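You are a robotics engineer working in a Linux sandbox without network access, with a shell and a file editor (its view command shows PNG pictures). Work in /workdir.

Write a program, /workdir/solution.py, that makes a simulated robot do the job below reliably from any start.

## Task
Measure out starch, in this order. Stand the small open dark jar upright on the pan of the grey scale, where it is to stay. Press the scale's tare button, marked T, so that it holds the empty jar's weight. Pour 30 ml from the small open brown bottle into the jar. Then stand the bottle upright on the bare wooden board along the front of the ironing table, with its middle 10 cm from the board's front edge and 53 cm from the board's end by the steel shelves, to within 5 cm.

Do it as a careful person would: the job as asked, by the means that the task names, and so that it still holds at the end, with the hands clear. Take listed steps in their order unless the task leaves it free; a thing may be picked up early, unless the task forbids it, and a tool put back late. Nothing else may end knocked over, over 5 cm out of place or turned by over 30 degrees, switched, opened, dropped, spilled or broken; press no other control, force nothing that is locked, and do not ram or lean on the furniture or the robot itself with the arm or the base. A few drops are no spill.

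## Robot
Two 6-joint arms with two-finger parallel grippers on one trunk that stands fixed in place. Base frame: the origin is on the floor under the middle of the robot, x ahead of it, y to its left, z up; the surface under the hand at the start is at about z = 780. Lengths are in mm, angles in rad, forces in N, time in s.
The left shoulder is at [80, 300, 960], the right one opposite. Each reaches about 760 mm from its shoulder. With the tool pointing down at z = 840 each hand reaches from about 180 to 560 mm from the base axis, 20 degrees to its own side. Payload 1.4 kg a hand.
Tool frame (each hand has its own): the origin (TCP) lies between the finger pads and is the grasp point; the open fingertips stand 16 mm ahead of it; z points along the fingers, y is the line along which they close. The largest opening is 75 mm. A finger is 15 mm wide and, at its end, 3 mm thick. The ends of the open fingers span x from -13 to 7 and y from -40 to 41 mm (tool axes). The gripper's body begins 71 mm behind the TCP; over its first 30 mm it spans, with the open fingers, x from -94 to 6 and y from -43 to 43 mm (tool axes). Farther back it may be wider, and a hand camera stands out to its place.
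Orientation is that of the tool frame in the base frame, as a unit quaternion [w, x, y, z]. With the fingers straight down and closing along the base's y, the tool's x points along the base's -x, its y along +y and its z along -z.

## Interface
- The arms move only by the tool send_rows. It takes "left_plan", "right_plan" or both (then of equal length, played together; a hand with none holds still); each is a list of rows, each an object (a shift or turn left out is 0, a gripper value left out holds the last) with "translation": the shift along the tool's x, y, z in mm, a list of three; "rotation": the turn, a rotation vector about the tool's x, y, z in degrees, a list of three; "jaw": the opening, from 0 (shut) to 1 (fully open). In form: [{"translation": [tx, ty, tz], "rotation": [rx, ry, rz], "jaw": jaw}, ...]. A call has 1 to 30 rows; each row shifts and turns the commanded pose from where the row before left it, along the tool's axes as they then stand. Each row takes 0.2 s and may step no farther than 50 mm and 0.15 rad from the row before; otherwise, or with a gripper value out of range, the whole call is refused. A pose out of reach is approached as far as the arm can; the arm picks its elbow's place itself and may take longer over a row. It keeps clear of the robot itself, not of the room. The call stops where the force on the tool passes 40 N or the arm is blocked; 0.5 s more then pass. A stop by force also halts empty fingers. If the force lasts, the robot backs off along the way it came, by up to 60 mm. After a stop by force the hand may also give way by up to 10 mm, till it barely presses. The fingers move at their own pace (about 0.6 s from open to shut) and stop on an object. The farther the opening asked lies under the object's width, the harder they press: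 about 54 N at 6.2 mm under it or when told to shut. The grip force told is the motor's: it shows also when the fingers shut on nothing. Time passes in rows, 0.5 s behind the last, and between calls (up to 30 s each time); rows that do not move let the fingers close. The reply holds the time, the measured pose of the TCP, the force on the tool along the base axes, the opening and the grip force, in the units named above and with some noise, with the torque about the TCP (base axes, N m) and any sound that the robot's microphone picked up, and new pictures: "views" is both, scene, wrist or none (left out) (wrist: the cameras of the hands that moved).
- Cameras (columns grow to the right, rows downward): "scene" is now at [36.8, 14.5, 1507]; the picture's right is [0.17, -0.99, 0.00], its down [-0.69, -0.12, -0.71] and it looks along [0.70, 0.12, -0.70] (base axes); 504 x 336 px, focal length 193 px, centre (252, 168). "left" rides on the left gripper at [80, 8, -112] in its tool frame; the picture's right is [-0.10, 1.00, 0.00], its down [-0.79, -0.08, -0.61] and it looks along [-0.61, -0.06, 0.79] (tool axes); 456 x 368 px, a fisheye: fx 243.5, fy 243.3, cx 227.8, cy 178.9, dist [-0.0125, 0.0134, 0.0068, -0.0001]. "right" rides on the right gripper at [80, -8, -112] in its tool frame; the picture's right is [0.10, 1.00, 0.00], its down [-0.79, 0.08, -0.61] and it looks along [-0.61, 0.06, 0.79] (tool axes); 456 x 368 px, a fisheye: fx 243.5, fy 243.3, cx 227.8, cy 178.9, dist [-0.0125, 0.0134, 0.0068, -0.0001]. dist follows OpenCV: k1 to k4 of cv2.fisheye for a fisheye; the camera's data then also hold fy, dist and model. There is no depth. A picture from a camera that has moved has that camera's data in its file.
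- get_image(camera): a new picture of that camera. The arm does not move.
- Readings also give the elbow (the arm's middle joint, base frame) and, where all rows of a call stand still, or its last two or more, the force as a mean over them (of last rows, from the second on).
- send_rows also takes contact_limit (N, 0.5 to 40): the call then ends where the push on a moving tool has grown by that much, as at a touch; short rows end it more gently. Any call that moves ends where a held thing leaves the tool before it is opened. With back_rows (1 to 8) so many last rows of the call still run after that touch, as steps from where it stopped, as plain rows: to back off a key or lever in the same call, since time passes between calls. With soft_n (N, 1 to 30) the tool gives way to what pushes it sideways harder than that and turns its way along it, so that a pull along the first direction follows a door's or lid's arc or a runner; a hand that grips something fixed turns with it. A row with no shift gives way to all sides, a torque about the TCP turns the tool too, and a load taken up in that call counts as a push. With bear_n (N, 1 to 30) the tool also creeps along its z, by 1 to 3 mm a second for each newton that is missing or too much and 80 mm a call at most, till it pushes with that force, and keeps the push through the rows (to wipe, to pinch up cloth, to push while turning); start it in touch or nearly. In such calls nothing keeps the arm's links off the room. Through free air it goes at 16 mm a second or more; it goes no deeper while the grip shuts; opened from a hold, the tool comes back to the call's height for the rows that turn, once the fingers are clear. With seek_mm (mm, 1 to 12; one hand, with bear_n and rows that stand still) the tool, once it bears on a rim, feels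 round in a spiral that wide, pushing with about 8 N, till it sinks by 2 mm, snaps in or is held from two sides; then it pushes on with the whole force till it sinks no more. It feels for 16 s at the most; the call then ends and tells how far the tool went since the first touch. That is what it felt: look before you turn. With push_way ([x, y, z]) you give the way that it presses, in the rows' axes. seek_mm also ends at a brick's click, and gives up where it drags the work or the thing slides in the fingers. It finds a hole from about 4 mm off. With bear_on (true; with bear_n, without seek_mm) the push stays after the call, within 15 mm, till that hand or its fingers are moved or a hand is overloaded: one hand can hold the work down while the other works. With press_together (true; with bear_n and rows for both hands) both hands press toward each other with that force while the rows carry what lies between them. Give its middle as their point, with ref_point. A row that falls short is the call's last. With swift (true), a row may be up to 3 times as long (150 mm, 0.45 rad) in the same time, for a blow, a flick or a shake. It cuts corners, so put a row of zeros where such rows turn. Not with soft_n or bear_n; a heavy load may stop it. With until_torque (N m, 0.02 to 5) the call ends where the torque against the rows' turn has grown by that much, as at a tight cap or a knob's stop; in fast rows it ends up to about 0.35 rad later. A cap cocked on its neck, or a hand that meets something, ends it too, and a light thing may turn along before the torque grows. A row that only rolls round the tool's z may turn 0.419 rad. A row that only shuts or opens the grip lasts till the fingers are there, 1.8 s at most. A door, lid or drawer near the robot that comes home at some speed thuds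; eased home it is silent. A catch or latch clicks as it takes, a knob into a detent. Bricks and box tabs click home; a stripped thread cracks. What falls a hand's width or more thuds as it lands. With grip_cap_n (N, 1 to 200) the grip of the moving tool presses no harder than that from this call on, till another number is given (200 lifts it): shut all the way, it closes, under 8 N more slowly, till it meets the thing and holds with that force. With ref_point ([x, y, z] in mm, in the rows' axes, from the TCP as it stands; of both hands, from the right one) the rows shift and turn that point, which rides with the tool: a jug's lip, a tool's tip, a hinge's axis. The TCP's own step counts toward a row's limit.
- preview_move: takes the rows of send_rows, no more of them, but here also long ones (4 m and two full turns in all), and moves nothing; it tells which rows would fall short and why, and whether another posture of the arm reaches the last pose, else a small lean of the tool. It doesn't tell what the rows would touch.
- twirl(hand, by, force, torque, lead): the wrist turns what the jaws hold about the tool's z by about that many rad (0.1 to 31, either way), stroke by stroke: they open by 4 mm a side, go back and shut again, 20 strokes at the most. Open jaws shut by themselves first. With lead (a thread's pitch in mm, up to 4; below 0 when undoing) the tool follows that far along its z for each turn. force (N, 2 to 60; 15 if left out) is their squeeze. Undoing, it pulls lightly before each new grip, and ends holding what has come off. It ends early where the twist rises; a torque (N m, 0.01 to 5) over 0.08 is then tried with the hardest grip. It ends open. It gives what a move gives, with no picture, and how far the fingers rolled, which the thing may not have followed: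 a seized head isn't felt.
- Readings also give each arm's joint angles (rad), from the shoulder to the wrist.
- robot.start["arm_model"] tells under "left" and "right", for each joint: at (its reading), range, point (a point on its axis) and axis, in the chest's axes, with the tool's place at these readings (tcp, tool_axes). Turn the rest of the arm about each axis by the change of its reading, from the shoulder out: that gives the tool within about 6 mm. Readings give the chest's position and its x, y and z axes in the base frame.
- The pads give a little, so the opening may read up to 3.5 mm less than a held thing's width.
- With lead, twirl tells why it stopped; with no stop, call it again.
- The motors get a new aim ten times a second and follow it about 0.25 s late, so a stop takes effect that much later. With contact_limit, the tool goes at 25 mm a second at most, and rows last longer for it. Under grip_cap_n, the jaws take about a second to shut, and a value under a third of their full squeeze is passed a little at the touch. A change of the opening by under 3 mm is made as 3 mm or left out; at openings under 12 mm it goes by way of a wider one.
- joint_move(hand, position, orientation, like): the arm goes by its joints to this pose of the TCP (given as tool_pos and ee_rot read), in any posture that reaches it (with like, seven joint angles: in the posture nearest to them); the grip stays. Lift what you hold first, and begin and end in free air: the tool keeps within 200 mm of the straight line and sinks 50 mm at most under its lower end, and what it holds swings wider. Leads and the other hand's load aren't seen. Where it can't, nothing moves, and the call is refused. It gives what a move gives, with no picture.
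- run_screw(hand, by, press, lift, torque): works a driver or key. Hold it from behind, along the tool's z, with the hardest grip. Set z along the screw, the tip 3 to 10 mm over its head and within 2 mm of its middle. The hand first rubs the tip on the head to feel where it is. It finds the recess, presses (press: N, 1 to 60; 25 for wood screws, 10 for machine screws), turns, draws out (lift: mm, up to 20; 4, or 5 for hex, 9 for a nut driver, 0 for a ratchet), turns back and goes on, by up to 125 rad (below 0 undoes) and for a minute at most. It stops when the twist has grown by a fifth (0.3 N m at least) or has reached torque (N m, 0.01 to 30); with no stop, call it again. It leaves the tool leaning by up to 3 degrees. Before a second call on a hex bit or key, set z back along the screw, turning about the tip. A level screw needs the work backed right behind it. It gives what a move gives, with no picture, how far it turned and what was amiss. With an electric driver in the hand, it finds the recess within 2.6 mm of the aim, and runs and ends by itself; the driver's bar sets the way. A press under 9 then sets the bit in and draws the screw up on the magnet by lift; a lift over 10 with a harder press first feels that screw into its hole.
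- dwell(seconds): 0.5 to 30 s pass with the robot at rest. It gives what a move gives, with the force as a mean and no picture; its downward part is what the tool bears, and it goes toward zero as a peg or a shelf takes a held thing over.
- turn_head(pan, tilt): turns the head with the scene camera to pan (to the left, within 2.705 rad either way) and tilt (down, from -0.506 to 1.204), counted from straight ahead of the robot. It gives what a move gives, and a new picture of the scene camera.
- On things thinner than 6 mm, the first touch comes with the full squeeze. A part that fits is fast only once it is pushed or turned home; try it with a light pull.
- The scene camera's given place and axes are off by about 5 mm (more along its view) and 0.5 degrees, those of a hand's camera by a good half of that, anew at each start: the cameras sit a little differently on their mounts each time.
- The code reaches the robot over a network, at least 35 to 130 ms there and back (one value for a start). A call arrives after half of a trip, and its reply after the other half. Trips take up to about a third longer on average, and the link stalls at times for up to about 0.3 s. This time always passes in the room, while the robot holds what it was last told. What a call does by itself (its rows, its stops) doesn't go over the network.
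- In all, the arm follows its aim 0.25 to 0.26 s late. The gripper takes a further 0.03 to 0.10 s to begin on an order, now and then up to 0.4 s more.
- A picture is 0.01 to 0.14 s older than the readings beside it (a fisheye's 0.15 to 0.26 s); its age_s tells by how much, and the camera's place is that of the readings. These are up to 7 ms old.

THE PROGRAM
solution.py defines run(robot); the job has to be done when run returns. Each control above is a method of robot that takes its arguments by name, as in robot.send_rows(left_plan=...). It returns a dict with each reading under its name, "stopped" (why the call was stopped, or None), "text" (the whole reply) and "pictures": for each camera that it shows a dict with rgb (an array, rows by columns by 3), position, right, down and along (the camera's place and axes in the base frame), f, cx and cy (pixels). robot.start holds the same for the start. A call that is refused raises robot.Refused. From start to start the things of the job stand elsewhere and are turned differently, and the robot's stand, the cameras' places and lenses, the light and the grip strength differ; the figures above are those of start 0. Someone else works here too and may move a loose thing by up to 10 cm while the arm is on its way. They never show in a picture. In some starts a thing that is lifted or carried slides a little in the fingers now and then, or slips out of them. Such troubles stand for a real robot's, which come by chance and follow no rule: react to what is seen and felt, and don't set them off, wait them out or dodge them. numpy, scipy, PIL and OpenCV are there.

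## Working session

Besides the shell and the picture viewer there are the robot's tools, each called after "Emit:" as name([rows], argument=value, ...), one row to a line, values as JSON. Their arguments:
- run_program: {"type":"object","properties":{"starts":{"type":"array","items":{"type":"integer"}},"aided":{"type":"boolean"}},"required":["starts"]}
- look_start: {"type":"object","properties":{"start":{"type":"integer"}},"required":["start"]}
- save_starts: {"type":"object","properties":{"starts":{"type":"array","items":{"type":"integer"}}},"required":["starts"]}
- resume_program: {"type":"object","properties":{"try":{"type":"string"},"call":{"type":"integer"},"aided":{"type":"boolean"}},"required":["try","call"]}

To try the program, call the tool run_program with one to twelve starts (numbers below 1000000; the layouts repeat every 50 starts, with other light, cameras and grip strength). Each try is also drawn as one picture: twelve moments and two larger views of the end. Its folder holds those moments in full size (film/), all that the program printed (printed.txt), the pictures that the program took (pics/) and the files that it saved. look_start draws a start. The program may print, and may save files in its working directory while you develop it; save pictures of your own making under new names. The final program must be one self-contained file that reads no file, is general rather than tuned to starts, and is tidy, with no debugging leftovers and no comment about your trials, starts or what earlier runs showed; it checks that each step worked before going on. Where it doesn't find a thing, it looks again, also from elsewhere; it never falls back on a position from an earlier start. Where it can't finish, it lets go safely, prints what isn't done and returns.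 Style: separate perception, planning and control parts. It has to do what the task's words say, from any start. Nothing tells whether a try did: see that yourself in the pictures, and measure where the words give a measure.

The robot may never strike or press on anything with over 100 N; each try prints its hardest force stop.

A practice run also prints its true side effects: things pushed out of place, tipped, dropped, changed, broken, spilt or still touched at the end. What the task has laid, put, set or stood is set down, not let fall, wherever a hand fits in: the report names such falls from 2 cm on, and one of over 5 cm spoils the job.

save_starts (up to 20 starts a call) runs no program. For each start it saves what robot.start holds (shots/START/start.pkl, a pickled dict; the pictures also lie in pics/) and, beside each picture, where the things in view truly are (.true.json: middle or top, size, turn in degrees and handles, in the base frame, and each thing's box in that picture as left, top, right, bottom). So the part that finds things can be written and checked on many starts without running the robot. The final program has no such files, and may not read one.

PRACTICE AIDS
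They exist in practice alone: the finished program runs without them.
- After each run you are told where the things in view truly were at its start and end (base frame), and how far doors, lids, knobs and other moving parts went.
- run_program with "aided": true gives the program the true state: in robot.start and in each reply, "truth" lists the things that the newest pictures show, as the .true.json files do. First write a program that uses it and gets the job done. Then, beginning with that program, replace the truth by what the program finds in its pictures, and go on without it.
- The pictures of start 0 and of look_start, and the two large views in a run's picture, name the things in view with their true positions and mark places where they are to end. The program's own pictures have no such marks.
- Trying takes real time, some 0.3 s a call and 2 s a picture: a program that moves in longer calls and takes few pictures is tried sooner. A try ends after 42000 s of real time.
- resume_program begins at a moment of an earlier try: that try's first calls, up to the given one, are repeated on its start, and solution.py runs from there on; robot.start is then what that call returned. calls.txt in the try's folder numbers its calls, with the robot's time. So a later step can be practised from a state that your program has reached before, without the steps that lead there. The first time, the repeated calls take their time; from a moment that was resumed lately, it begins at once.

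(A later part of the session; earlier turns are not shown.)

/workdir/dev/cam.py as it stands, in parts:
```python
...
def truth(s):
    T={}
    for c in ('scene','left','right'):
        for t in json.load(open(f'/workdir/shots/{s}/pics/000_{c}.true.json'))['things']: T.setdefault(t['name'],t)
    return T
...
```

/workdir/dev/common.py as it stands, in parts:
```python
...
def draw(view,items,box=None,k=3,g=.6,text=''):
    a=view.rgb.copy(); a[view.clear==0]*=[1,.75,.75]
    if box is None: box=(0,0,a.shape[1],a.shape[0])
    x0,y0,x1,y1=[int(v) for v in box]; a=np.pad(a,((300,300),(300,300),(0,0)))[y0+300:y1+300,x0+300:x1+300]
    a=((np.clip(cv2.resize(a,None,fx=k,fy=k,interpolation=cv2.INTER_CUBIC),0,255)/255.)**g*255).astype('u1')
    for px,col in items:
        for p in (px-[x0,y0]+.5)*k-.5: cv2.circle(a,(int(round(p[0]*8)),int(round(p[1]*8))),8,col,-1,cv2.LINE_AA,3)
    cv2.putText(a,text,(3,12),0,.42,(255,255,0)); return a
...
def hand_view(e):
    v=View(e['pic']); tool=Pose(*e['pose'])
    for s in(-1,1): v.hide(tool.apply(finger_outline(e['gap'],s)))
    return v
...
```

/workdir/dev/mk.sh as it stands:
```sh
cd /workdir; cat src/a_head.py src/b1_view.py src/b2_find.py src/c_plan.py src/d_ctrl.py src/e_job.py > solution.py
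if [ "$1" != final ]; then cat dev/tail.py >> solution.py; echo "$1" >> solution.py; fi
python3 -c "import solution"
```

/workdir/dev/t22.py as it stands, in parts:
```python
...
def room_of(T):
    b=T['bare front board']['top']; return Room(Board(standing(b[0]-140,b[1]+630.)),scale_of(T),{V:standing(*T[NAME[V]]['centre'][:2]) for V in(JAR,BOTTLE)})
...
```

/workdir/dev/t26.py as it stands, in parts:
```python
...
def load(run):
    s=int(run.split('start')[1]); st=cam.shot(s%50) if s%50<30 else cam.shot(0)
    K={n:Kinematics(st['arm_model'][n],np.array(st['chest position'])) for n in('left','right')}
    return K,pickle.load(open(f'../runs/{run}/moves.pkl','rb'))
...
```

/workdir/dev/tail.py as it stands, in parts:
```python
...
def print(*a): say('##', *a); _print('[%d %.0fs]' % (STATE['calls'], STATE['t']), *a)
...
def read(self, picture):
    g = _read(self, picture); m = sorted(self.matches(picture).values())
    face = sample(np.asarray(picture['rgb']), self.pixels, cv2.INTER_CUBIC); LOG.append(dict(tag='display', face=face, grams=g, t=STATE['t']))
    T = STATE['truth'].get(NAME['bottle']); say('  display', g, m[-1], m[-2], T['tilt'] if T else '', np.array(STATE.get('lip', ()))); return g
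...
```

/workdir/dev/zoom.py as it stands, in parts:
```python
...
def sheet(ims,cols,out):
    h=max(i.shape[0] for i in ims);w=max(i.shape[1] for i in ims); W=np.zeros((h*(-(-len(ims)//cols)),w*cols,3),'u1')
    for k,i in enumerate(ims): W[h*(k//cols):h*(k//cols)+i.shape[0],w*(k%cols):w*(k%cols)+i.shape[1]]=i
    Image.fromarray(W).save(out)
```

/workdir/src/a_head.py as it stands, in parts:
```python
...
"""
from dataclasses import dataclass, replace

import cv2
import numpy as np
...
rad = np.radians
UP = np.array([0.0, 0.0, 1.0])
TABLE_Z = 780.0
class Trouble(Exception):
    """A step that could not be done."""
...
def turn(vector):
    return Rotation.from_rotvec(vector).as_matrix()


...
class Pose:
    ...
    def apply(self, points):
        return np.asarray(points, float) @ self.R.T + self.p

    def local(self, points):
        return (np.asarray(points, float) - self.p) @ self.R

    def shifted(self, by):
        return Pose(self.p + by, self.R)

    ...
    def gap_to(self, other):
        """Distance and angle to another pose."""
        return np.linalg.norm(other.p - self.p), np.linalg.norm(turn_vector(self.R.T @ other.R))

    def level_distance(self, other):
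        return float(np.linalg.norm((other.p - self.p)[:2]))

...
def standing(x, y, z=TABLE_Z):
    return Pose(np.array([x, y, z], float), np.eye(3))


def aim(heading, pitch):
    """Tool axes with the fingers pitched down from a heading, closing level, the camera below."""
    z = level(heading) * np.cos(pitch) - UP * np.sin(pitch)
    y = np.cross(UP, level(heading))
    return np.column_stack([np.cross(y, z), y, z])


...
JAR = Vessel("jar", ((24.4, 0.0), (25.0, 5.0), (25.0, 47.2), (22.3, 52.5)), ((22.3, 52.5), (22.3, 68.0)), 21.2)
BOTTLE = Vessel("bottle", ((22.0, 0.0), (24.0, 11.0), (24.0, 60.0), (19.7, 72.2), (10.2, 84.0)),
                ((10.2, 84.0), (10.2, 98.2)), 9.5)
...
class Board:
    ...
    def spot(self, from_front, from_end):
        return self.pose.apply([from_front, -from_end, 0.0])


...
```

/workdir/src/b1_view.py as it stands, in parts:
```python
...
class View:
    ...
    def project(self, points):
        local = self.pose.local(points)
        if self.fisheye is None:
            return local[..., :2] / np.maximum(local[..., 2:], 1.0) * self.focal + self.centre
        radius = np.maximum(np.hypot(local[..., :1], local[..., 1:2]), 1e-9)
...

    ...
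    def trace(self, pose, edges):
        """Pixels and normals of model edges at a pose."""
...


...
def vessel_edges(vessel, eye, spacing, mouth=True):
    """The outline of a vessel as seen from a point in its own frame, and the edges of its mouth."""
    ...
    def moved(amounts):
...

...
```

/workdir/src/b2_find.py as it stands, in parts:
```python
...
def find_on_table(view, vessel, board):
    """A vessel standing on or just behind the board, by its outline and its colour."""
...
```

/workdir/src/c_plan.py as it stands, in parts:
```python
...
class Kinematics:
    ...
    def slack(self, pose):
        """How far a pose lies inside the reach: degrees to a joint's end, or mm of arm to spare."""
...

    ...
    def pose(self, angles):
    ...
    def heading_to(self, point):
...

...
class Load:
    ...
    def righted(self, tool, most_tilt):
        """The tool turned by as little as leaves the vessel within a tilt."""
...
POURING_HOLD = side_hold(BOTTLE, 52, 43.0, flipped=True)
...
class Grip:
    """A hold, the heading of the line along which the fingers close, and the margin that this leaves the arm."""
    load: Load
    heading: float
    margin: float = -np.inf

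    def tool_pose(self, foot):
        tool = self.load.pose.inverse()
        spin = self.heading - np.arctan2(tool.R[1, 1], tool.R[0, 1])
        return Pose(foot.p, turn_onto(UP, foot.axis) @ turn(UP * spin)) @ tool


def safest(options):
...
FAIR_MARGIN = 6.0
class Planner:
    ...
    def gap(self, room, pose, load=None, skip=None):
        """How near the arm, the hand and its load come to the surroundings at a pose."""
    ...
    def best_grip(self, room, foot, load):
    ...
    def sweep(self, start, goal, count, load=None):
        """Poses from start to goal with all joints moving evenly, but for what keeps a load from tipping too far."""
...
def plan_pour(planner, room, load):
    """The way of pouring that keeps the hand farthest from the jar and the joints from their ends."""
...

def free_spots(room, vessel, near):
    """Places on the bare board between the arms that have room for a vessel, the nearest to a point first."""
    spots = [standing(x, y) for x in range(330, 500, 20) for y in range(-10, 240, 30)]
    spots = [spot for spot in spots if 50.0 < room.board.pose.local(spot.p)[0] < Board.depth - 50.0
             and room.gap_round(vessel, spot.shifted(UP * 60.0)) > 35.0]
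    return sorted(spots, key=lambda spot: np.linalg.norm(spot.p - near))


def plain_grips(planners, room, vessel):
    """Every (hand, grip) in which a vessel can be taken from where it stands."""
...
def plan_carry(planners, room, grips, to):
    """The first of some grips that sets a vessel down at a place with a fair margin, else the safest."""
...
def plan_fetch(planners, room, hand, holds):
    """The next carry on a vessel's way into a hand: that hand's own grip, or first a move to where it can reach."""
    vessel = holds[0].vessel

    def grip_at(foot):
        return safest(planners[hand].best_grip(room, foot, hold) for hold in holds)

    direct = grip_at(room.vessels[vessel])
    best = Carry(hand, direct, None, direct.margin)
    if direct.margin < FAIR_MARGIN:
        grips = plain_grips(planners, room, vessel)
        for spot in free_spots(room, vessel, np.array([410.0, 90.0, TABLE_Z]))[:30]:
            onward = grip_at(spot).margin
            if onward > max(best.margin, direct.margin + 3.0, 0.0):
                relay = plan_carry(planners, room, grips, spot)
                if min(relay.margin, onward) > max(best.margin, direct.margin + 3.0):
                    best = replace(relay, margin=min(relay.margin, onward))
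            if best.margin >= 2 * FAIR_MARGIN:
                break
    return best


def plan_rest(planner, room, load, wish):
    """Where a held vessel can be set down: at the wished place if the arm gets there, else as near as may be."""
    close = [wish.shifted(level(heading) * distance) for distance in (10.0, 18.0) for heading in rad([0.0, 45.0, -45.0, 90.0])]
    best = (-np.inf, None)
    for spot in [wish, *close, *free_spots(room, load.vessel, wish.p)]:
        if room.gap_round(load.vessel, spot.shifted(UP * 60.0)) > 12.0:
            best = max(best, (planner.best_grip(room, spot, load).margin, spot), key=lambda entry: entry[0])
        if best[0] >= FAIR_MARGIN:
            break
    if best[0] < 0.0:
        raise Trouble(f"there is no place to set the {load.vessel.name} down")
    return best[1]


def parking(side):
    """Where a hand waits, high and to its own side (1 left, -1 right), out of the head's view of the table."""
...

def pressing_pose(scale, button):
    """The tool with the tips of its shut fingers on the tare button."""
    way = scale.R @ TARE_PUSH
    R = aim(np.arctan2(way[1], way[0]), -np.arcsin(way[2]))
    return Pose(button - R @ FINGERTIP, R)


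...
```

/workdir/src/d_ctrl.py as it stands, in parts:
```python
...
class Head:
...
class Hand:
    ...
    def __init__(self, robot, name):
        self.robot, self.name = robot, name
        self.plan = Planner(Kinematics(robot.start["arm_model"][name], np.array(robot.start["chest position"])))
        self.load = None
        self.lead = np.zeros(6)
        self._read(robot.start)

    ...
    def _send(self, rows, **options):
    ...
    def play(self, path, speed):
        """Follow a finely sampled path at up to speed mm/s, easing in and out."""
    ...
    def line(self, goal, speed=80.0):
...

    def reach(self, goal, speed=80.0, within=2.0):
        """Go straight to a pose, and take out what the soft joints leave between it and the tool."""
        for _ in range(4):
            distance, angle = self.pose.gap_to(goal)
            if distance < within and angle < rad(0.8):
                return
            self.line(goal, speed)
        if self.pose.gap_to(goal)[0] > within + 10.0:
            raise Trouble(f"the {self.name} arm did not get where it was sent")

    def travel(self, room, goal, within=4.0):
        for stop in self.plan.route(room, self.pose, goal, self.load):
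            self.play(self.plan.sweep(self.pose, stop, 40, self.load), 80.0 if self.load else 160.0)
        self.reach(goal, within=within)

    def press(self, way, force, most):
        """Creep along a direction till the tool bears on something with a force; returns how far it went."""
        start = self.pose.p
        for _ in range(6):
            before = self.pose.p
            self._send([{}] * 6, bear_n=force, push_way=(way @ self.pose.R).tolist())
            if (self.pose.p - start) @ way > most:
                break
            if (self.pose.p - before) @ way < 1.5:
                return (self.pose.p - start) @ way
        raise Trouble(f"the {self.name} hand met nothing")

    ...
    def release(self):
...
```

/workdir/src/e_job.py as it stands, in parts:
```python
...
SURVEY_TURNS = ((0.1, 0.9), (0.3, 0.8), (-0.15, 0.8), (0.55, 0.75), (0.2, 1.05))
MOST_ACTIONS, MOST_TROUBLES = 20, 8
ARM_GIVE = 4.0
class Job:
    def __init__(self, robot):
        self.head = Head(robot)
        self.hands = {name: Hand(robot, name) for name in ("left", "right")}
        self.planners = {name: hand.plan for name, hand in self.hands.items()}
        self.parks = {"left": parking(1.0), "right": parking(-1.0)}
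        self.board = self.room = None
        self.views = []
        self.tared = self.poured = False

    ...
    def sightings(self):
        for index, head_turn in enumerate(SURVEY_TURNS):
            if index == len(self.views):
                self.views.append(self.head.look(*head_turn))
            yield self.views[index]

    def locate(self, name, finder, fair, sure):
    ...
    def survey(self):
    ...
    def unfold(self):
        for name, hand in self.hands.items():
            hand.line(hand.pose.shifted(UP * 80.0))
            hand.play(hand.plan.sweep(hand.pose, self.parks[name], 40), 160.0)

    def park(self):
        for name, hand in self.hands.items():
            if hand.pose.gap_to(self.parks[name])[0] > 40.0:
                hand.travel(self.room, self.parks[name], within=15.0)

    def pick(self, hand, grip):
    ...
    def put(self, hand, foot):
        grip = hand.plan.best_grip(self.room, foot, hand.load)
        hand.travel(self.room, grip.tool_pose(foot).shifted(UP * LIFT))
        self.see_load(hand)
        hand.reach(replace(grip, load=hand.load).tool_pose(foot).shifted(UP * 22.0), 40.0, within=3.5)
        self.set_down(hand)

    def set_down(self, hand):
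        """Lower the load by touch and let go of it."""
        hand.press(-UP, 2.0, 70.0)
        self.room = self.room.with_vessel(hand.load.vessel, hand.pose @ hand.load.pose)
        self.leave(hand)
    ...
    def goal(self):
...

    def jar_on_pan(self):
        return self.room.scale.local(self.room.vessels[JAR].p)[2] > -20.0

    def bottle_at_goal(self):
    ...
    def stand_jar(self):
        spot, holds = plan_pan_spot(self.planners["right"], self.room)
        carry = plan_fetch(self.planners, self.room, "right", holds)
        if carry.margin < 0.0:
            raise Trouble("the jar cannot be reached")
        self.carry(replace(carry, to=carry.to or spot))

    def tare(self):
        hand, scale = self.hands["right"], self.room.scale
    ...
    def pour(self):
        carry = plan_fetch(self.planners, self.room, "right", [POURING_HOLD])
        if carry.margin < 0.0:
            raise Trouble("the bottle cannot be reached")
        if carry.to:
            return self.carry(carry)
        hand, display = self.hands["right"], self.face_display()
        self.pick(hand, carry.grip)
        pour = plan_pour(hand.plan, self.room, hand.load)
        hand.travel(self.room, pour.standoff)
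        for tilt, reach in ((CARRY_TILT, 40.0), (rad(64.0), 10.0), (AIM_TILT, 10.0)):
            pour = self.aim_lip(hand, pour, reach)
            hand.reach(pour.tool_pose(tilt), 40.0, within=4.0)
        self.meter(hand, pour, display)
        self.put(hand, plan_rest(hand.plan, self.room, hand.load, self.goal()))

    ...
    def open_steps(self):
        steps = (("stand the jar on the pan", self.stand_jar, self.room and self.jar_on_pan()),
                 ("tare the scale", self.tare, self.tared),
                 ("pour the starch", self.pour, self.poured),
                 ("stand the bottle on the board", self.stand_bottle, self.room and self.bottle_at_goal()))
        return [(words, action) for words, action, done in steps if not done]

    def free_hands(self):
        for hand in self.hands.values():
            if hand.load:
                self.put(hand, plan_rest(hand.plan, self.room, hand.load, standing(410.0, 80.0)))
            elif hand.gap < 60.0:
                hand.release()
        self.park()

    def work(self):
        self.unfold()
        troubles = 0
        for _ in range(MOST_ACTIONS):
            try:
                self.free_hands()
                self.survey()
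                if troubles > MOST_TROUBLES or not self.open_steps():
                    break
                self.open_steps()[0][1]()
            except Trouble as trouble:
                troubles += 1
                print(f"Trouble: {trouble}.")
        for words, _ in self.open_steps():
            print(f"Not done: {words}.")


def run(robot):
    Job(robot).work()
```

```bash
cd /workdir/dev && cat > chk.py <<'EOF'
import sys,glob,re,pickle,numpy as np
np.set_printoptions(precision=0,suppress=True,linewidth=200)
num=lambda s:np.array([float(x) for x in re.findall(r'-?\d+\.?\d*',s)])
for d in sorted((g for a in sys.argv[1:] for g in glob.glob(f'../runs/{a}_start*')),key=lambda d:(d.split('/')[-1][:3],int(d.split('start')[1]))):
    try: T=open(d+'/log.txt').read().split('\n')
    except Exception: print(d,'no log'); continue
    sc={'look':[],'held':[],'button':[],'display':[]}; slide=[]; last=None; moved=[]; lips=[]; tr=[]; dmax=0; marg=[]; clicks=0; tp=None; views=0
    for l in T:
        w=l.split()
        if len(w)<3: continue
        if w[2]=='pick': last=None; marg.append(w[-1]); tp=None
        if w[2]=='look':
            sc['look'].append(float(w[5])); dmax=max(dmax,np.abs(num(l.split(' d ')[1].split(']')[0])).max())
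            if 'array' in l:
                t=(w[4],num(l.split('array')[1])[:3])
                if tp and tp[0]==t[0] and np.abs(tp[1]-t[1]).max()>2: moved.append((w[0],w[4],t[1]-tp[1]))
                tp=t
        if w[2]=='truth' and l.count('array')==2: tt=[num(x)[:3] for x in l.split('array')[1:]]; S={'jar':tt[0],'bottle':tt[1]}; first=True
        if w[2]=='look' and 'array' in l and first:
            first=False
            if np.abs(S[w[4]]-t[1]).max()>2: moved.append((w[0],w[4],t[1]-S[w[4]]))
        if w[2]=='held':
            sc['held'].append(float(w[5])); h=np.r_[num(l.split('mid')[1].split(']')[0]),float(l.split('ang')[1].split()[0])]
            if last is not None: slide.append(np.abs(h-last))
            last=h
        if w[2]=='button': sc['button'].append(float(w[4]))
        if w[2]=='display': sc['display'].append(float(w[4])-float(w[5]))
        if w[2]=='lip': x=num(l.split('lip')[1]); lips.append('lip x%.0f..%.0f y%.0f..%.0f z%.0f t%.0f'%(x[1],x[5],x[2],x[6],x[3],x[4]))
        if '##' in l and '30 g' not in l: tr.append(l[:110])
        if 'heard' in l and 'click' not in l: tr.append(l[:5]+l.split('heard')[1][:40])
    print(d.split('/')[-1],' '.join('%s %.2f'%(k[:4],min(v)) for k,v in sc.items() if v),'nb',len(sc['button']),'dmax %.0f'%dmax,'slide',np.max(slide,0) if slide else '',*marg,*lips,*moved,*tr)
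EOF
python3 chk.py 012 013 015
```

```text
012_start1 look 0.54 held 0.67 butt 0.67 disp 0.02 nb 2 dmax 13 slide [3. 1. 2. 2.] m16 m16 m16 lip x-9..-8 y-1..1 z11 t94
012_start13 look 0.58 held 0.65 butt 0.71 disp 0.04 nb 2 dmax 14 slide [3. 1. 2. 2.] m11 m17 m16 lip x-9..-7 y-1..1 z11 t94
012_start21 look 0.69 held 0.58 nb 0 dmax 20 slide  m6   21   45.0 ## Trouble: there is no clear way for the arm.   21   45.0 ## Trouble: there is no clear way for the arm.   21   45.0 ## Trouble: there is no clear way for the arm.   21   45.0 ## Trouble: there is no clear way for the arm.   21   45.0 ## Trouble: there is no clear way for the arm.   21   45.0 ## Trouble: there is no clear way for the arm.   21   45.0 ## Trouble: there is no clear way for the arm.   21   45.0 ## Trouble: there is no clear way for the arm.   21   45.0 ## Trouble: there is no clear way for the arm.   21   45.0 ## Trouble: there is no clear way for the arm.   21   45.0 ## Trouble: there is no clear way for the arm.   21   45.0 ## Trouble: there is no clear way for the arm.   21   45.0 ## Trouble: there is no clear way for the arm.   21   45.0 ## Trouble: there is no clear way for the arm.   21   45.0 ## Trouble: there is no clear way for the arm.   21   45.0 ## Trouble: there is no clear way for the arm.   21   45.0 ## Trouble: there is no clear way for the arm.   21   45.0 ## Trouble: there is no clear way for the arm.   21   45.0 ## Trouble: there is no clear way for the arm.   21   45.0 ## Trouble: there is no clear way for the arm.   21   45.0 ## Not done: stand the jar on the pan.   21   45.0 ## Not done: tare the scale.   21   45.0 ## Not done: pour the starch.   21   45.0 ## Not done: stand the bottle on the board.
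012_start25 look 0.55 held 0.66 butt 0.67 disp 0.02 nb 2 dmax 25 slide [1. 1. 2. 5.] m12 m17 m16 m15 m17 lip x-9..-7 y-1..1 z11 t95
013_start2 look 0.61 held 0.60 butt 0.71 disp 0.03 nb 2 dmax 22 slide [3. 1. 3. 3.] m17 m17 m15 lip x-9..-8 y-1..1 z11 t93
013_start3 look 0.62 held 0.66 butt 0.65 disp 0.04 nb 4 dmax 18 slide [1. 1. 3. 2.] m17 m17 m15 lip x-10..-7 y-2..2 z10 t93   65  114.6 ## Trouble: the right arm did not get where it was sent.
013_start5 look 0.62 held 0.63 butt 0.65 disp 0.02 nb 4 dmax 12 slide [3. 2. 2. 2.] m17 m17 m16 lip x-9..-7 y-1..1 z11 t91   57   99.4 ## Trouble: the scale did not take the tare.
013_start21 look 0.60 held 0.56 butt 0.66 disp 0.04 nb 2 dmax 17 slide [3. 2. 4. 7.] m5 m16 m16 lip x-9..-7 y-0..1 z11 t88
015_start6 look 0.63 held 0.66 butt 0.72 disp 0.03 nb 2 dmax 14 slide [2. 1. 2. 6.] m14 m17 m15 lip x-9..-7 y-1..2 z9 t93
015_start7 look 0.56 held 0.63 butt 0.73 disp 0.02 nb 2 dmax 24 slide [3. 1. 3. 2.] m17 m17 m15 lip x-9..-7 y-1..2 z11 t95
015_start8 look 0.57 held 0.62 butt 0.67 disp 0.03 nb 2 dmax 20 slide [3. 2. 2. 4.] m17 m17 m15 lip x-9..-7 y-0..1 z11 t96
015_start9 look 0.63 held 0.65 butt 0.73 disp 0.03 nb 2 dmax 20 slide [3. 2. 3. 4.] m16 m17 m16 lip x-9..-7 y-0..1 z11 t94
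015_start10 look 0.58 held 0.58 butt 0.66 disp 0.03 nb 2 dmax 15 slide [3. 1. 2. 3.] m16 m17 m15 m17 lip x-9..-7 y-1..1 z12 t93
015_start11 look 0.61 held 0.61 butt 0.70 disp 0.03 nb 2 dmax 30 slide [3. 1. 2. 2.] m17 m17 m15 m17 lip x-9..-7 y-1..1 z11 t93
015_start12 look 0.62 held 0.62 butt 0.70 disp 0.03 nb 2 dmax 24 slide [2. 1. 2. 2.] m17 m17 m15 m17 lip x-9..-7 y-1..1 z11 t92
015_start15 look 0.61 held 0.66 butt 0.68 disp 0.03 nb 2 dmax 24 slide [1. 2. 1. 2.] m17 m17 m16 lip x-9..-6 y-1..1 z10 t91
015_start16 look 0.59 held 0.58 butt 0.67 disp 0.03 nb 2 dmax 17 slide [4. 2. 3. 1.] m12 m17 m17 m15 lip x-9..-7 y-1..1 z11 t94
015_start17 look 0.64 held 0.64 butt 0.77 disp 0.03 nb 2 dmax 13 slide [3. 1. 2. 3.] m17 m17 m16 lip x-9..-7 y-0..1 z12 t92
015_start18 look 0.57 held 0.62 butt 0.68 disp 0.04 nb 2 dmax 18 slide [3. 1. 3. 1.] m16 m17 m16 lip x-9..-7 y-1..1 z11 t92
015_start19 look 0.60 held 0.64 butt 0.71 disp 0.03 nb 2 dmax 10 slide [2. 1. 2. 4.] m13 m17 m17 m16 lip x-9..-6 y-2..1 z9 t92
```

```bash
cd /workdir/dev && python3 - <<'EOF'
import glob,re,numpy as np,cam
np.set_printoptions(precision=0,suppress=True,linewidth=200)
num=lambda s:np.array([float(x) for x in re.findall(r'-?\d+\.?\d*',s)])
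for d in sorted(glob.glob('../runs/01[235]_start*')):
    s=int(d.split('start')[1]); b=cam.truth(s%50)['bare front board']['top']; G=np.array([b[0]-40,b[1]+100]); out=[]; first=None; fs={}
    for l in open(d+'/log.txt'):
        if 'find bottle' in l: p=num(l.split('[')[1])[:2]
        if ' find ' in l: w=l.split(); fs[w[3]]=fs.get(w[3],[])+[float(w[4])]
        if ' truth ' in l and l.count('array')==2 and first:
            t=num(l.split('array')[2])[:2]; g=num(l.split('goal')[1])[:2]; out.append('%s/%s'%(p-g,t-G))
        if ' display ' in l and '[]' not in l and first is None and l.split()[3]!='0': first=l.split()[6]
    print(s,'first',first,*out,{k:(min(v),len(v)) for k,v in fs.items()})
EOF
```

```text
1 first 89 [2. 8.]/[ 1. -1.] {'board': (0.49, 2), 'scale': (0.7, 5), 'jar': (0.75, 5), 'bottle': (0.41, 9)}
13 first 90 [2. 0.]/[-2. -3.] {'board': (0.46, 2), 'scale': (0.71, 5), 'jar': (0.79, 5), 'bottle': (0.52, 8)}
21 first None {'board': (0.49, 2), 'scale': (0.73, 1), 'jar': (0.82, 1), 'bottle': (0.49, 2)}
25 first 91 [ 63. -23.]/[ 66. -31.] [ 1. 13.]/[7. 7.] {'board': (0.4, 2), 'scale': (0.72, 7), 'jar': (0.67, 7), 'bottle': (0.39, 11)}
2 first 90 [ 22. -12.]/[ 21. -10.] {'board': (0.39, 2), 'scale': (0.73, 5), 'jar': (0.77, 5), 'bottle': (0.58, 5)}
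21 first 89 [-2.  4.]/[-8. -3.] {'board': (0.49, 2), 'scale': (0.72, 5), 'jar': (0.82, 5), 'bottle': (0.45, 8)}
3 first 89 [5. 5.]/[ 7. -1.] {'board': (0.47, 2), 'scale': (0.74, 6), 'jar': (0.71, 6), 'bottle': (0.52, 7)}
5 first 89 [14. 12.]/[ 9. 12.] {'board': (0.52, 2), 'scale': (0.7, 6), 'jar': (0.73, 6), 'bottle': (0.48, 10)}
10 first 91 [61. 13.]/[62. 13.] [ 1. 13.]/[ 3. 13.] {'board': (0.42, 2), 'scale': (0.73, 6), 'jar': (0.81, 6), 'bottle': (0.62, 6)}
11 first 89 [ 18. -24.]/[ 15. -25.] [  2. -16.]/[  1. -19.] {'board': (0.53, 2), 'scale': (0.7, 6), 'jar': (0.76, 6), 'bottle': (0.52, 9)}
12 first 89 [61.  5.]/[64.  2.] [-3. 15.]/[-3. 11.] {'board': (0.52, 2), 'scale': (0.73, 6), 'jar': (0.79, 6), 'bottle': (0.67, 6)}
15 first 89 [14. -8.]/[  9. -15.] {'board': (0.43, 2), 'scale': (0.74, 5), 'jar': (0.79, 5), 'bottle': (0.63, 5)}
16 first 89 [14. -0.]/[10. -5.] {'board': (0.4, 2), 'scale': (0.69, 6), 'jar': (0.65, 6), 'bottle': (0.45, 7)}
17 first 90 [ 6. 12.]/[ 4. 10.] {'board': (0.51, 2), 'scale': (0.73, 5), 'jar': (0.76, 5), 'bottle': (0.51, 8)}
18 first 91 [-2. 12.]/[-6.  9.] {'board': (0.54, 2), 'scale': (0.72, 5), 'jar': (0.79, 5), 'bottle': (0.54, 6)}
19 first 90 [-2.  5.]/[-6.  1.] {'board': (0.47, 2), 'scale': (0.7, 6), 'jar': (0.7, 6), 'bottle': (0.63, 6)}
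6 first 89 [18. -0.]/[13. -9.] {'board': (0.47, 2), 'scale': (0.69, 5), 'jar': (0.75, 5), 'bottle': (0.51, 7)}
7 first 91 [22.  4.]/[15. -7.] {'board': (0.46, 2), 'scale': (0.67, 5), 'jar': (0.76, 5), 'bottle': (0.4, 8)}
8 first 89 [14.  1.]/[12.  3.] {'board': (0.47, 2), 'scale': (0.71, 5), 'jar': (0.69, 5), 'bottle': (0.48, 6)}
9 first 90 [-6.  8.]/[-8. -4.] {'board': (0.53, 2), 'scale': (0.68, 5), 'jar': (0.78, 5), 'bottle': (0.5, 8)}
```

```bash
cd /workdir && cp -r src src_015 && python3 - <<'EOF'
def sub(path, old, new):
    s=open(path).read(); assert s.count(old)==1,(path,old,s.count(old)); open(path,'w').write(s.replace(old,new))
J='src/e_job.py'; C='src/c_plan.py'; D='src/d_ctrl.py'; A='src/a_head.py'; B='src/b2_find.py'
sub(A,'from dataclasses import dataclass, replace\n','from dataclasses import dataclass, replace\nfrom functools import partial\n')
sub(J,'''        for index, head_turn in enumerate(SURVEY_TURNS):
            if index == len(self.views):
                self.views.append(self.head.look(*head_turn))
            yield self.views[index]
''','''        """Views of the table, each taken when it is first asked for: from the head, then from the hands."""
        looks = [partial(self.head.look, *head_turn) for head_turn in SURVEY_TURNS]
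        looks += [partial(hand.peek, lookout(hand.side)) for hand in self.hands.values()]
        for index, look in enumerate(looks):
            if index == len(self.views):
                self.views.append(look())
            yield self.views[index]
''')
sub(J,'''        self.parks = {"left": parking(1.0), "right": parking(-1.0)}
''','')
sub(J,'''        self.head = Head(robot)
''','''        self.refusal = robot.Refused
        self.head = Head(robot)
''')
sub(J,'''        for name, hand in self.hands.items():
            hand.line(hand.pose.shifted(UP * 80.0))
            hand.play(hand.plan.sweep(hand.pose, self.parks[name], 40), 160.0)

    def park(self):
        for name, hand in self.hands.items():
            if hand.pose.gap_to(self.parks[name])[0] > 40.0:
                hand.travel(self.room, self.parks[name], within=15.0)
''','''        for hand in self.hands.values():
            hand.line(hand.pose.shifted(UP * 80.0))
            hand.sweep(parking(hand.side))

    def park(self, hand):
        if hand.pose.gap_to(parking(hand.side))[0] > 40.0:
            hand.travel(self.room, parking(hand.side), within=15.0)
''')
sub(J,'''        grip = hand.plan.best_grip(self.room, foot, hand.load)
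        hand.travel''','''        grip = hand.plan.best_grip(self.room, foot, hand.load)
        if grip.margin < 0.0:
            raise Trouble(f"the {hand.load.vessel.name} sits wrongly in the fingers for its place")
        hand.travel''')
sub(J,'''        self.set_down(hand)

    def set_down(self, hand):
        """Lower the load by touch and let go of it."""
        hand.press(-UP, 2.0, 70.0)
''','''        self.set_down(hand, 70.0)

    def set_down(self, hand, most):
        """Lower the load by touch and let go of it."""
        hand.press(-UP, 2.0, most)
''')
sub(J,'''    def jar_on_pan(self):
        return self.room.scale.local(self.room.vessels[JAR].p)[2] > -20.0
''','''    def jar_in_place(self):
        on_pan = self.room.scale.local(self.room.vessels[JAR].p)[2] > -20.0
        return on_pan and (self.poured or plan_pour(self.planners["right"], self.room, POURING_HOLD).margin >= 0.0)
''')
sub(J,'''        if carry.margin < 0.0:
            raise Trouble("the jar cannot be reached")
''','''        if carry.margin < 0.0:
            carry = plan_clearing(self.planners, self.room)
        if carry.margin < 0.0:
            raise Trouble("the jar cannot be reached")
''')
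sub(J,'''        pour = plan_pour(hand.plan, self.room, hand.load)
        hand.travel''','''        pour = plan_pour(hand.plan, self.room, hand.load)
        if pour.margin < -FAIR_MARGIN:
            raise Trouble("the bottle sits wrongly in the fingers for pouring")
        hand.travel''')
sub(J,'self.room and self.jar_on_pan()','self.room and self.jar_in_place()')
s=open(J).read(); a=s.index('    def free_hands(self):'); b=s.index('def run(robot):')
s=s[:a]+'''    def free_hands(self):
        """Bring the hands, empty and open, to their parking places from wherever the last action left them."""
        for hand in self.hands.values():
            try:
                if hand.load:
                    self.put(hand, plan_rest(hand.plan, self.room, hand.load, self.goal() if self.poured else HANDOVER))
                elif hand.gap < 60.0:
                    hand.release()
                self.park(hand)
            except Trouble:
                hand.rise()
                raise

    def let_go(self):
        """The last resort: what is still held is righted and lowered where it is."""
        for hand in self.hands.values():
            if hand.load:
                hand.line(hand.load.righted(hand.pose, 0.0), 40.0)
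                self.set_down(hand, 350.0)
                hand.rise()

    def next_action(self):
        """Look, and do the first thing that is still to be done; returns whether nothing was."""
        self.free_hands()
        self.survey()
        steps = self.open_steps()
        if steps:
            steps[0][1]()
        return not steps

    def attempt(self, action):
        try:
            return action()
        except (Trouble, self.refusal) as trouble:
            print(f"Trouble: {trouble}.")
            return False

    def work(self):
        self.attempt(self.unfold)
        if any(self.attempt(self.next_action) for _ in range(MOST_ACTIONS)):
            return print("Done.")
        for action in (self.free_hands, self.let_go, self.survey):
            self.attempt(action)
        for words, _ in self.open_steps():
            print(f"Not done: {words}.")


'''+s[b:]
open(J,'w').write(s)
sub(J,'MOST_ACTIONS, MOST_TROUBLES = 20, 8','MOST_ACTIONS = 20')
sub(D,'''        self.robot, self.name = robot, name
''','''        self.robot, self.name = robot, name
        self.side = 1.0 if name == "left" else -1.0
''')
sub(D,'''    def reach(self, goal''','''    def sweep(self, goal):
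        self.play(self.plan.sweep(self.pose, goal, 40, self.load), 80.0 if self.load else 160.0)

    def rise(self):
        higher = self.pose.shifted(UP * 40.0)
        if higher.p[2] < TABLE_Z + 300.0 and self.plan.kin.slack(higher) > 0.0:
            self.line(higher, 40.0)

    def peek(self, lookout):
        """A view from a place high over the table; the hand comes back."""
        home = self.pose
        self.sweep(lookout)
        view = self.look()
        self.sweep(home)
        return view

    def reach(self, goal''')
sub(D,'''            self.play(self.plan.sweep(self.pose, stop, 40, self.load), 80.0 if self.load else 160.0)
        self.reach''','''            self.sweep(stop)
        self.reach''')
sub(D,'''with a force; returns how far it went."""
        start = self.pose.p
        for _ in range(6):
            before = self.pose.p
            self._send([{}] * 6, bear_n=force, push_way=(way @ self.pose.R).tolist())
            if (self.pose.p - start) @ way > most:
                break
            if (self.pose.p - before) @ way < 1.5:
                return (self.pose.p - start) @ way
''','''with a force."""
        start = self.pose.p
        while (self.pose.p - start) @ way < most:
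            before = self.pose.p
            self._send([{}] * 6, bear_n=force, push_way=(way @ self.pose.R).tolist())
            if (self.pose.p - before) @ way < 1.5:
                return
''')
sub(C,'''def free_spots(room''','''HANDOVER = standing(410.0, 90.0)


def free_spots(room''')
sub(C,'np.array([410.0, 90.0, TABLE_Z]))[:30]','HANDOVER.p)[:30]')
sub(C,'''def plan_rest(''','''def plan_clearing(planners, room):
    """A carry that takes the bottle well away from the jar, if it stands close to it."""
    jar, bottle = room.vessels[JAR], room.vessels[BOTTLE]
    grips = plain_grips(planners, room, BOTTLE) if bottle.level_distance(jar) < 130.0 else []
    spots = [spot for spot in free_spots(room, BOTTLE, bottle.p) if spot.level_distance(jar) > 150.0]
    return safest(plan_carry(planners, room, grips, spot) for spot in spots[:8] or [bottle])


def plan_rest(''')
sub(C,'''def pressing_pose(''','''def lookout(side):
    """From where a hand's camera overlooks the board."""
    return Pose(np.array([350.0, side * 170.0 + 60.0, 1030.0]), aim(side * rad(-15.0), rad(100.0)))


def pressing_pose(''')
sub(C,'''    margin: float

    @property
    def vessel(self):
        return self.grip.load.vessel
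''','''    margin: float
''')
EOF
cat > dev/x5.py <<'EOF'

import pickle
def run(robot):
    J=Job(robot); J.unfold(); pics=[]
    for h in J.hands.values():
        home=h.pose; h.sweep(lookout(h.side)); pics.append(dict(pic=robot.get_image(camera=h.name)['pictures'][h.name],pose=(h.pose.p,h.pose.R),gap=h.gap)); h.sweep(home)
    pickle.dump(pics,open('pics.pkl','wb'))
EOF
sh dev/mk.sh final; sed -i '/^def run(robot):/,$d' solution.py; cat dev/x5.py >> solution.py; python3 -c "import solution"; cd dev; python3 - <<'EOF'
from t22 import *
room=room_of(cam.truth(10))
for n,s in (('left',1),('right',-1)):
    print([(round(P[n].kin.slack(p)),round(P[n].gap(room,p))) for p in P[n].sweep(parking(s),lookout(s),6)])
EOF
```

```text
[(20, 140), (14, 143), (7, 140), (0, 141), (-6, 139), (-13, 138)]
[(20, 166), (12, 169), (3, 163), (-5, 161), (-14, 160), (-22, 166)]
```

```bash
cd /workdir/dev; python3 - <<'EOF'
from t22 import *
room=room_of(cam.truth(10))
for x in (330,370,410):
  for z in (1000,1030):
    for pitch in (70,80,90):
        out=[]
        for n,s in (('left',1),('right',-1)):
            L=Pose(np.array([x,s*170+50.,z]),aim(0,rad(pitch))); L=Pose(L.p,aim(P[n].kin.heading_to(L.p),rad(pitch)))
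            out.append((round(np.degrees(P[n].kin.heading_to(L.p))),min(round(P[n].kin.slack(p)) for p in P[n].sweep(parking(s),L,6)),round(P[n].gap(room,L))))
        print(x,z,pitch,out)
for n,s in (('left',1),('right',-1)):
  for roll in (90,-90):
    L=Pose(np.array([400,s*170+50.,1030]),aim(s*rad(-15),rad(70))@turn(UP*rad(roll))); print(n,roll,P[n].kin.slack(L),L.apply([80,0,-112]),L.R@[-.61,0,.79]*10)
EOF
```

```text
330 1000 70 [(-17, 20, 111), (34, 20, 153)]
330 1000 80 [(-17, 17, 111), (34, 16, 152)]
330 1000 90 [(-17, 7, 111), (34, 4, 152)]
330 1030 70 [(-17, 20, 140), (34, 20, 174)]
330 1030 80 [(-17, 10, 140), (34, 9, 173)]
330 1030 90 [(-17, 0, 140), (34, -4, 172)]
370 1000 70 [(-14, 20, 113), (30, 20, 127)]
370 1000 80 [(-14, 16, 113), (30, 14, 125)]
370 1000 90 [(-14, 4, 113), (30, -1, 125)]
370 1030 70 [(-14, 20, 142), (30, 20, 152)]
370 1030 80 [(-14, 9, 141), (30, 6, 150)]
370 1030 90 [(-14, -3, 141), (30, -9, 149)]
410 1000 70 [(-13, 20, 125), (27, 20, 108)]
410 1000 80 [(-13, 13, 124), (27, 9, 106)]
410 1000 90 [(-13, -1, 123), (27, -9, 105)]
410 1030 70 [(-13, 20, 151), (27, 18, 136)]
410 1030 80 [(-13, 6, 150), (27, 1, 135)]
410 1030 90 [(-13, -10, 150), (27, -25, 133)]
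left 90 24.408514133719382 [ 383.7  307.2 1135.2] [ 1.  -6.6 -7.4]
left -90 24.186217517218864 [ 342.3  152.6 1135.2] [ 4.2  5.2 -7.4]
right 90 20.938103384271514 [ 342.3  -52.6 1135.2] [ 4.2 -5.2 -7.4]
right -90 21.89405849996017 [ 383.7 -207.2 1135.2] [ 1.   6.6 -7.4]
```

```bash
cd /workdir && python3 - <<'EOF'
def sub(path, old, new):
    s=open(path).read(); assert s.count(old)==1,(path,old,s.count(old)); open(path,'w').write(s.replace(old,new))
sub('src/c_plan.py','''    """From where a hand's camera overlooks the board."""
    return Pose(np.array([350.0, side * 170.0 + 60.0, 1030.0]), aim(side * rad(-15.0), rad(100.0)))
''','''    """From where a hand's camera looks along the board, toward the other hand's side."""
    return Pose(np.array([390.0, 130.0 + side * 250.0, 1030.0]), aim(0.0, rad(72.0)) @ turn(UP * side * np.pi / 2))
''')
EOF
sh dev/mk.sh final; sed -i '/^def run(robot):/,$d' solution.py; cat dev/x5.py >> solution.py; python3 -c "import solution"; cd dev; python3 - <<'EOF'
from t22 import *
room=room_of(cam.truth(10))
for n,s in (('left',1),('right',-1)):
    print([(round(P[n].kin.slack(p)),round(P[n].gap(room,p))) for p in P[n].sweep(parking(s),lookout(s),6)])
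EOF
```

```text
[(20, 140), (20, 148), (21, 142), (21, 136), (21, 131), (21, 128)]
[(20, 166), (19, 173), (18, 145), (17, 134), (16, 146), (16, 148)]
```

Emit:
run_program(starts=[12,19,25], aided=true)

```text
start 12: the program ran to its end; ended at 33 s after 10 calls; force stops 0; side effects: none; picture: runs/016_start12/film.png
truly, at the start (base frame, mm): small dark jar middle [400.0, 113.0, 814.0], turned -169.0 degrees; laundry scale pan top [591.0, -156.0, 893.0], turned -95.0 degrees; laundry scale tare button middle [425.0, -202.0, 845.0], slid to -0.0 (shut 0.0, open 2.0); brown starch bottle middle [395.0, 394.0, 829.0], turned -178.0 degrees; bare front board top [360.0, 20.0, 780.0], turned -90.0 degrees; iron rest middle [560.0, 315.0, 793.0], turned -90.0 degrees; laundry scale middle [567.0, -153.0, 997.0], turned -95.0 degrees; small jar's cap middle [590.0, 125.0, 787.0], turned -90.0 degrees; starch bottle's cap middle [610.0, 25.0, 787.0], turned -90.0 degrees; green scarf middle [804.0, -130.0, 834.0], its own corners [[723.0, 50.0, 819.0], [696.0, -315.0, 809.0], [713.0, -302.0, 817.0], [728.0, 46.0, 825.0]], 22% lying open; maroon wrap middle [810.0, -131.0, 851.0], its own corners [[725.0, 50.0, 832.0], [720.0, -309.0, 832.0], [716.0, -308.0, 834.0], [733.0, 47.0, 844.0]], 23% lying open
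truly, at the end (base frame, mm): small dark jar middle [400.0, 113.0, 814.0], turned -169.0 degrees; laundry scale pan top [591.0, -156.0, 893.0], turned -95.0 degrees; laundry scale tare button middle [425.0, -202.0, 845.0], slid to -0.0 (shut 0.0, open 2.0); brown starch bottle middle [395.0, 394.0, 829.0], turned -178.0 degrees; bare front board top [360.0, 20.0, 780.0], turned -90.0 degrees; iron rest middle [560.0, 315.0, 793.0], turned -90.0 degrees
truly, parts that move: laundry scale tare button slides from 0 (shut) to 2 (open) mm: -0 at the start, -0 to -0 on the way, -0 at the end

start 19: the program ran to its end; ended at 33 s after 10 calls; force stops 0; side effects: none; picture: runs/016_start19/film.png
truly, at the start (base frame, mm): small dark jar middle [540.0, 183.0, 814.0], turned 99.0 degrees; laundry scale pan top [691.0, -156.0, 893.0], turned -95.0 degrees; laundry scale tare button middle [525.0, -202.0, 845.0], slid to -0.0 (shut 0.0, open 2.0); brown starch bottle middle [523.0, 108.0, 829.0], turned 60.0 degrees; bare front board top [460.0, 20.0, 780.0], turned -90.0 degrees; small jar's cap middle [690.0, 279.0, 787.0], turned -90.0 degrees; iron rest middle [660.0, 469.0, 793.0], turned -90.0 degrees; laundry scale middle [667.0, -153.0, 997.0], turned -95.0 degrees; starch bottle's cap middle [710.0, 179.0, 787.0], turned -90.0 degrees
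truly, at the end (base frame, mm): small dark jar middle [540.0, 183.0, 814.0], turned 99.0 degrees; laundry scale pan top [691.0, -156.0, 893.0], turned -95.0 degrees; laundry scale tare button middle [525.0, -202.0, 845.0], slid to -0.0 (shut 0.0, open 2.0); brown starch bottle middle [523.0, 108.0, 829.0], turned 60.0 degrees; bare front board top [460.0, 20.0, 780.0], turned -90.0 degrees
truly, parts that move: laundry scale tare button slides from 0 (shut) to 2 (open) mm: -0 at the start, -0 to -0 on the way, -0 at the end

start 25: the program ran to its end; ended at 33 s after 10 calls; force stops 0; side effects: none; picture: runs/016_start25/film.png
truly, at the start (base frame, mm): small dark jar middle [466.0, 60.0, 814.0], turned -19.0 degrees; laundry scale pan top [591.0, -156.0, 893.0], turned -95.0 degrees; laundry scale tare button middle [425.0, -202.0, 845.0], slid to -0.0 (shut 0.0, open 2.0); brown starch bottle middle [310.0, 228.0, 829.0], turned 127.0 degrees; bare front board top [360.0, 20.0, 780.0], turned -90.0 degrees; iron rest middle [560.0, 361.0, 793.0], turned -90.0 degrees; laundry scale middle [567.0, -153.0, 997.0], turned -95.0 degrees; small jar's cap middle [590.0, 171.0, 787.0], turned -90.0 degrees; starch bottle's cap middle [610.0, 71.0, 787.0], turned -90.0 degrees; iron's heat dial middle [601.0, -695.0, 838.0], turned to 0.0 degrees (shut 0.0, open 270.0); green scarf middle [804.0, -130.0, 834.0], its own corners [[723.0, 50.0, 819.0], [696.0, -315.0, 809.0], [713.0, -302.0, 817.0], [728.0, 46.0, 825.0]], 22% lying open; maroon wrap middle [810.0, -131.0, 851.0], its own corners [[725.0, 50.0, 832.0], [720.0, -309.0, 832.0], [716.0, -308.0, 834.0], [733.0, 47.0, 844.0]], 23% lying open; iron middle [611.0, -684.0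, 840.0], turned 50.0 degrees
truly, at the end (base frame, mm): small dark jar middle [466.0, 60.0, 814.0], turned -19.0 degrees; laundry scale pan top [591.0, -156.0, 893.0], turned -95.0 degrees; laundry scale tare button middle [425.0, -202.0, 845.0], slid to -0.0 (shut 0.0, open 2.0); brown starch bottle middle [310.0, 228.0, 829.0], turned 127.0 degrees; bare front board top [360.0, 20.0, 780.0], turned -90.0 degrees; iron rest middle [560.0, 361.0, 793.0], turned -90.0 degrees; laundry scale middle [567.0, -153.0, 997.0], turned -95.0 degrees
truly, parts that move: laundry scale tare button slides from 0 (shut) to 2 (open) mm: -0 at the start, -0 to -0 on the way, -0 at the end; iron's heat dial turns from 0 (shut) to 270 (open) degrees: 0 at the start, 0 to 0 on the way, 0 at the end
```

```bash
cd /workdir && sh dev/mk.sh && cd dev && cat > t28.py <<'EOF'
from t22 import *
ims=[]
for s in (12,19,25):
    T=cam.truth(s); room=room_of(T)
    for e in pickle.load(open(f'../runs/016_start{s}/pics.pkl','rb')):
        v=hand_view(e); items=[]; out=[]
        for V,col in ((JAR,(0,255,0)),(BOTTLE,(255,255,0))):
            t=time.time(); p,sc=find_on_table(v,V,room.board); out.append('%s %.2f %s %.1fs'%(V.name,sc,(p.p-room.vessels[V].p)[:2],time.time()-t))
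            items.append((v.trace(p,vessel_edges(V,p.local(v.pose.p),8.))[0],col))
            items.append((v.project(room.vessels[V].apply([[0,0,0],[0,0,V.height]])),(255,0,0)))
        print(s,*out); ims.append(draw(v,items,None,1))
sheet(ims,3,'../v/a.png')
EOF
python3 t28.py
```

```text
12 jar 0.76 [-6.  3.] 0.3s bottle 0.46 [7. 2.] 0.3s
12 jar 0.67 [ -2. -21.] 0.3s bottle 0.62 [ -1. -46.] 0.3s
19 jar 0.53 [-10.   5.] 0.3s bottle 0.68 [-13.  12.] 0.3s
19 jar 0.36 [  2. -27.] 0.3s bottle 0.52 [  3. -20.] 0.3s
25 jar 0.57 [ 0. 12.] 0.3s bottle 0.16 [-68.  88.] 0.3s
25 jar 0.53 [32. 52.] 0.3s bottle 0.37 [28. 64.] 0.3s
```

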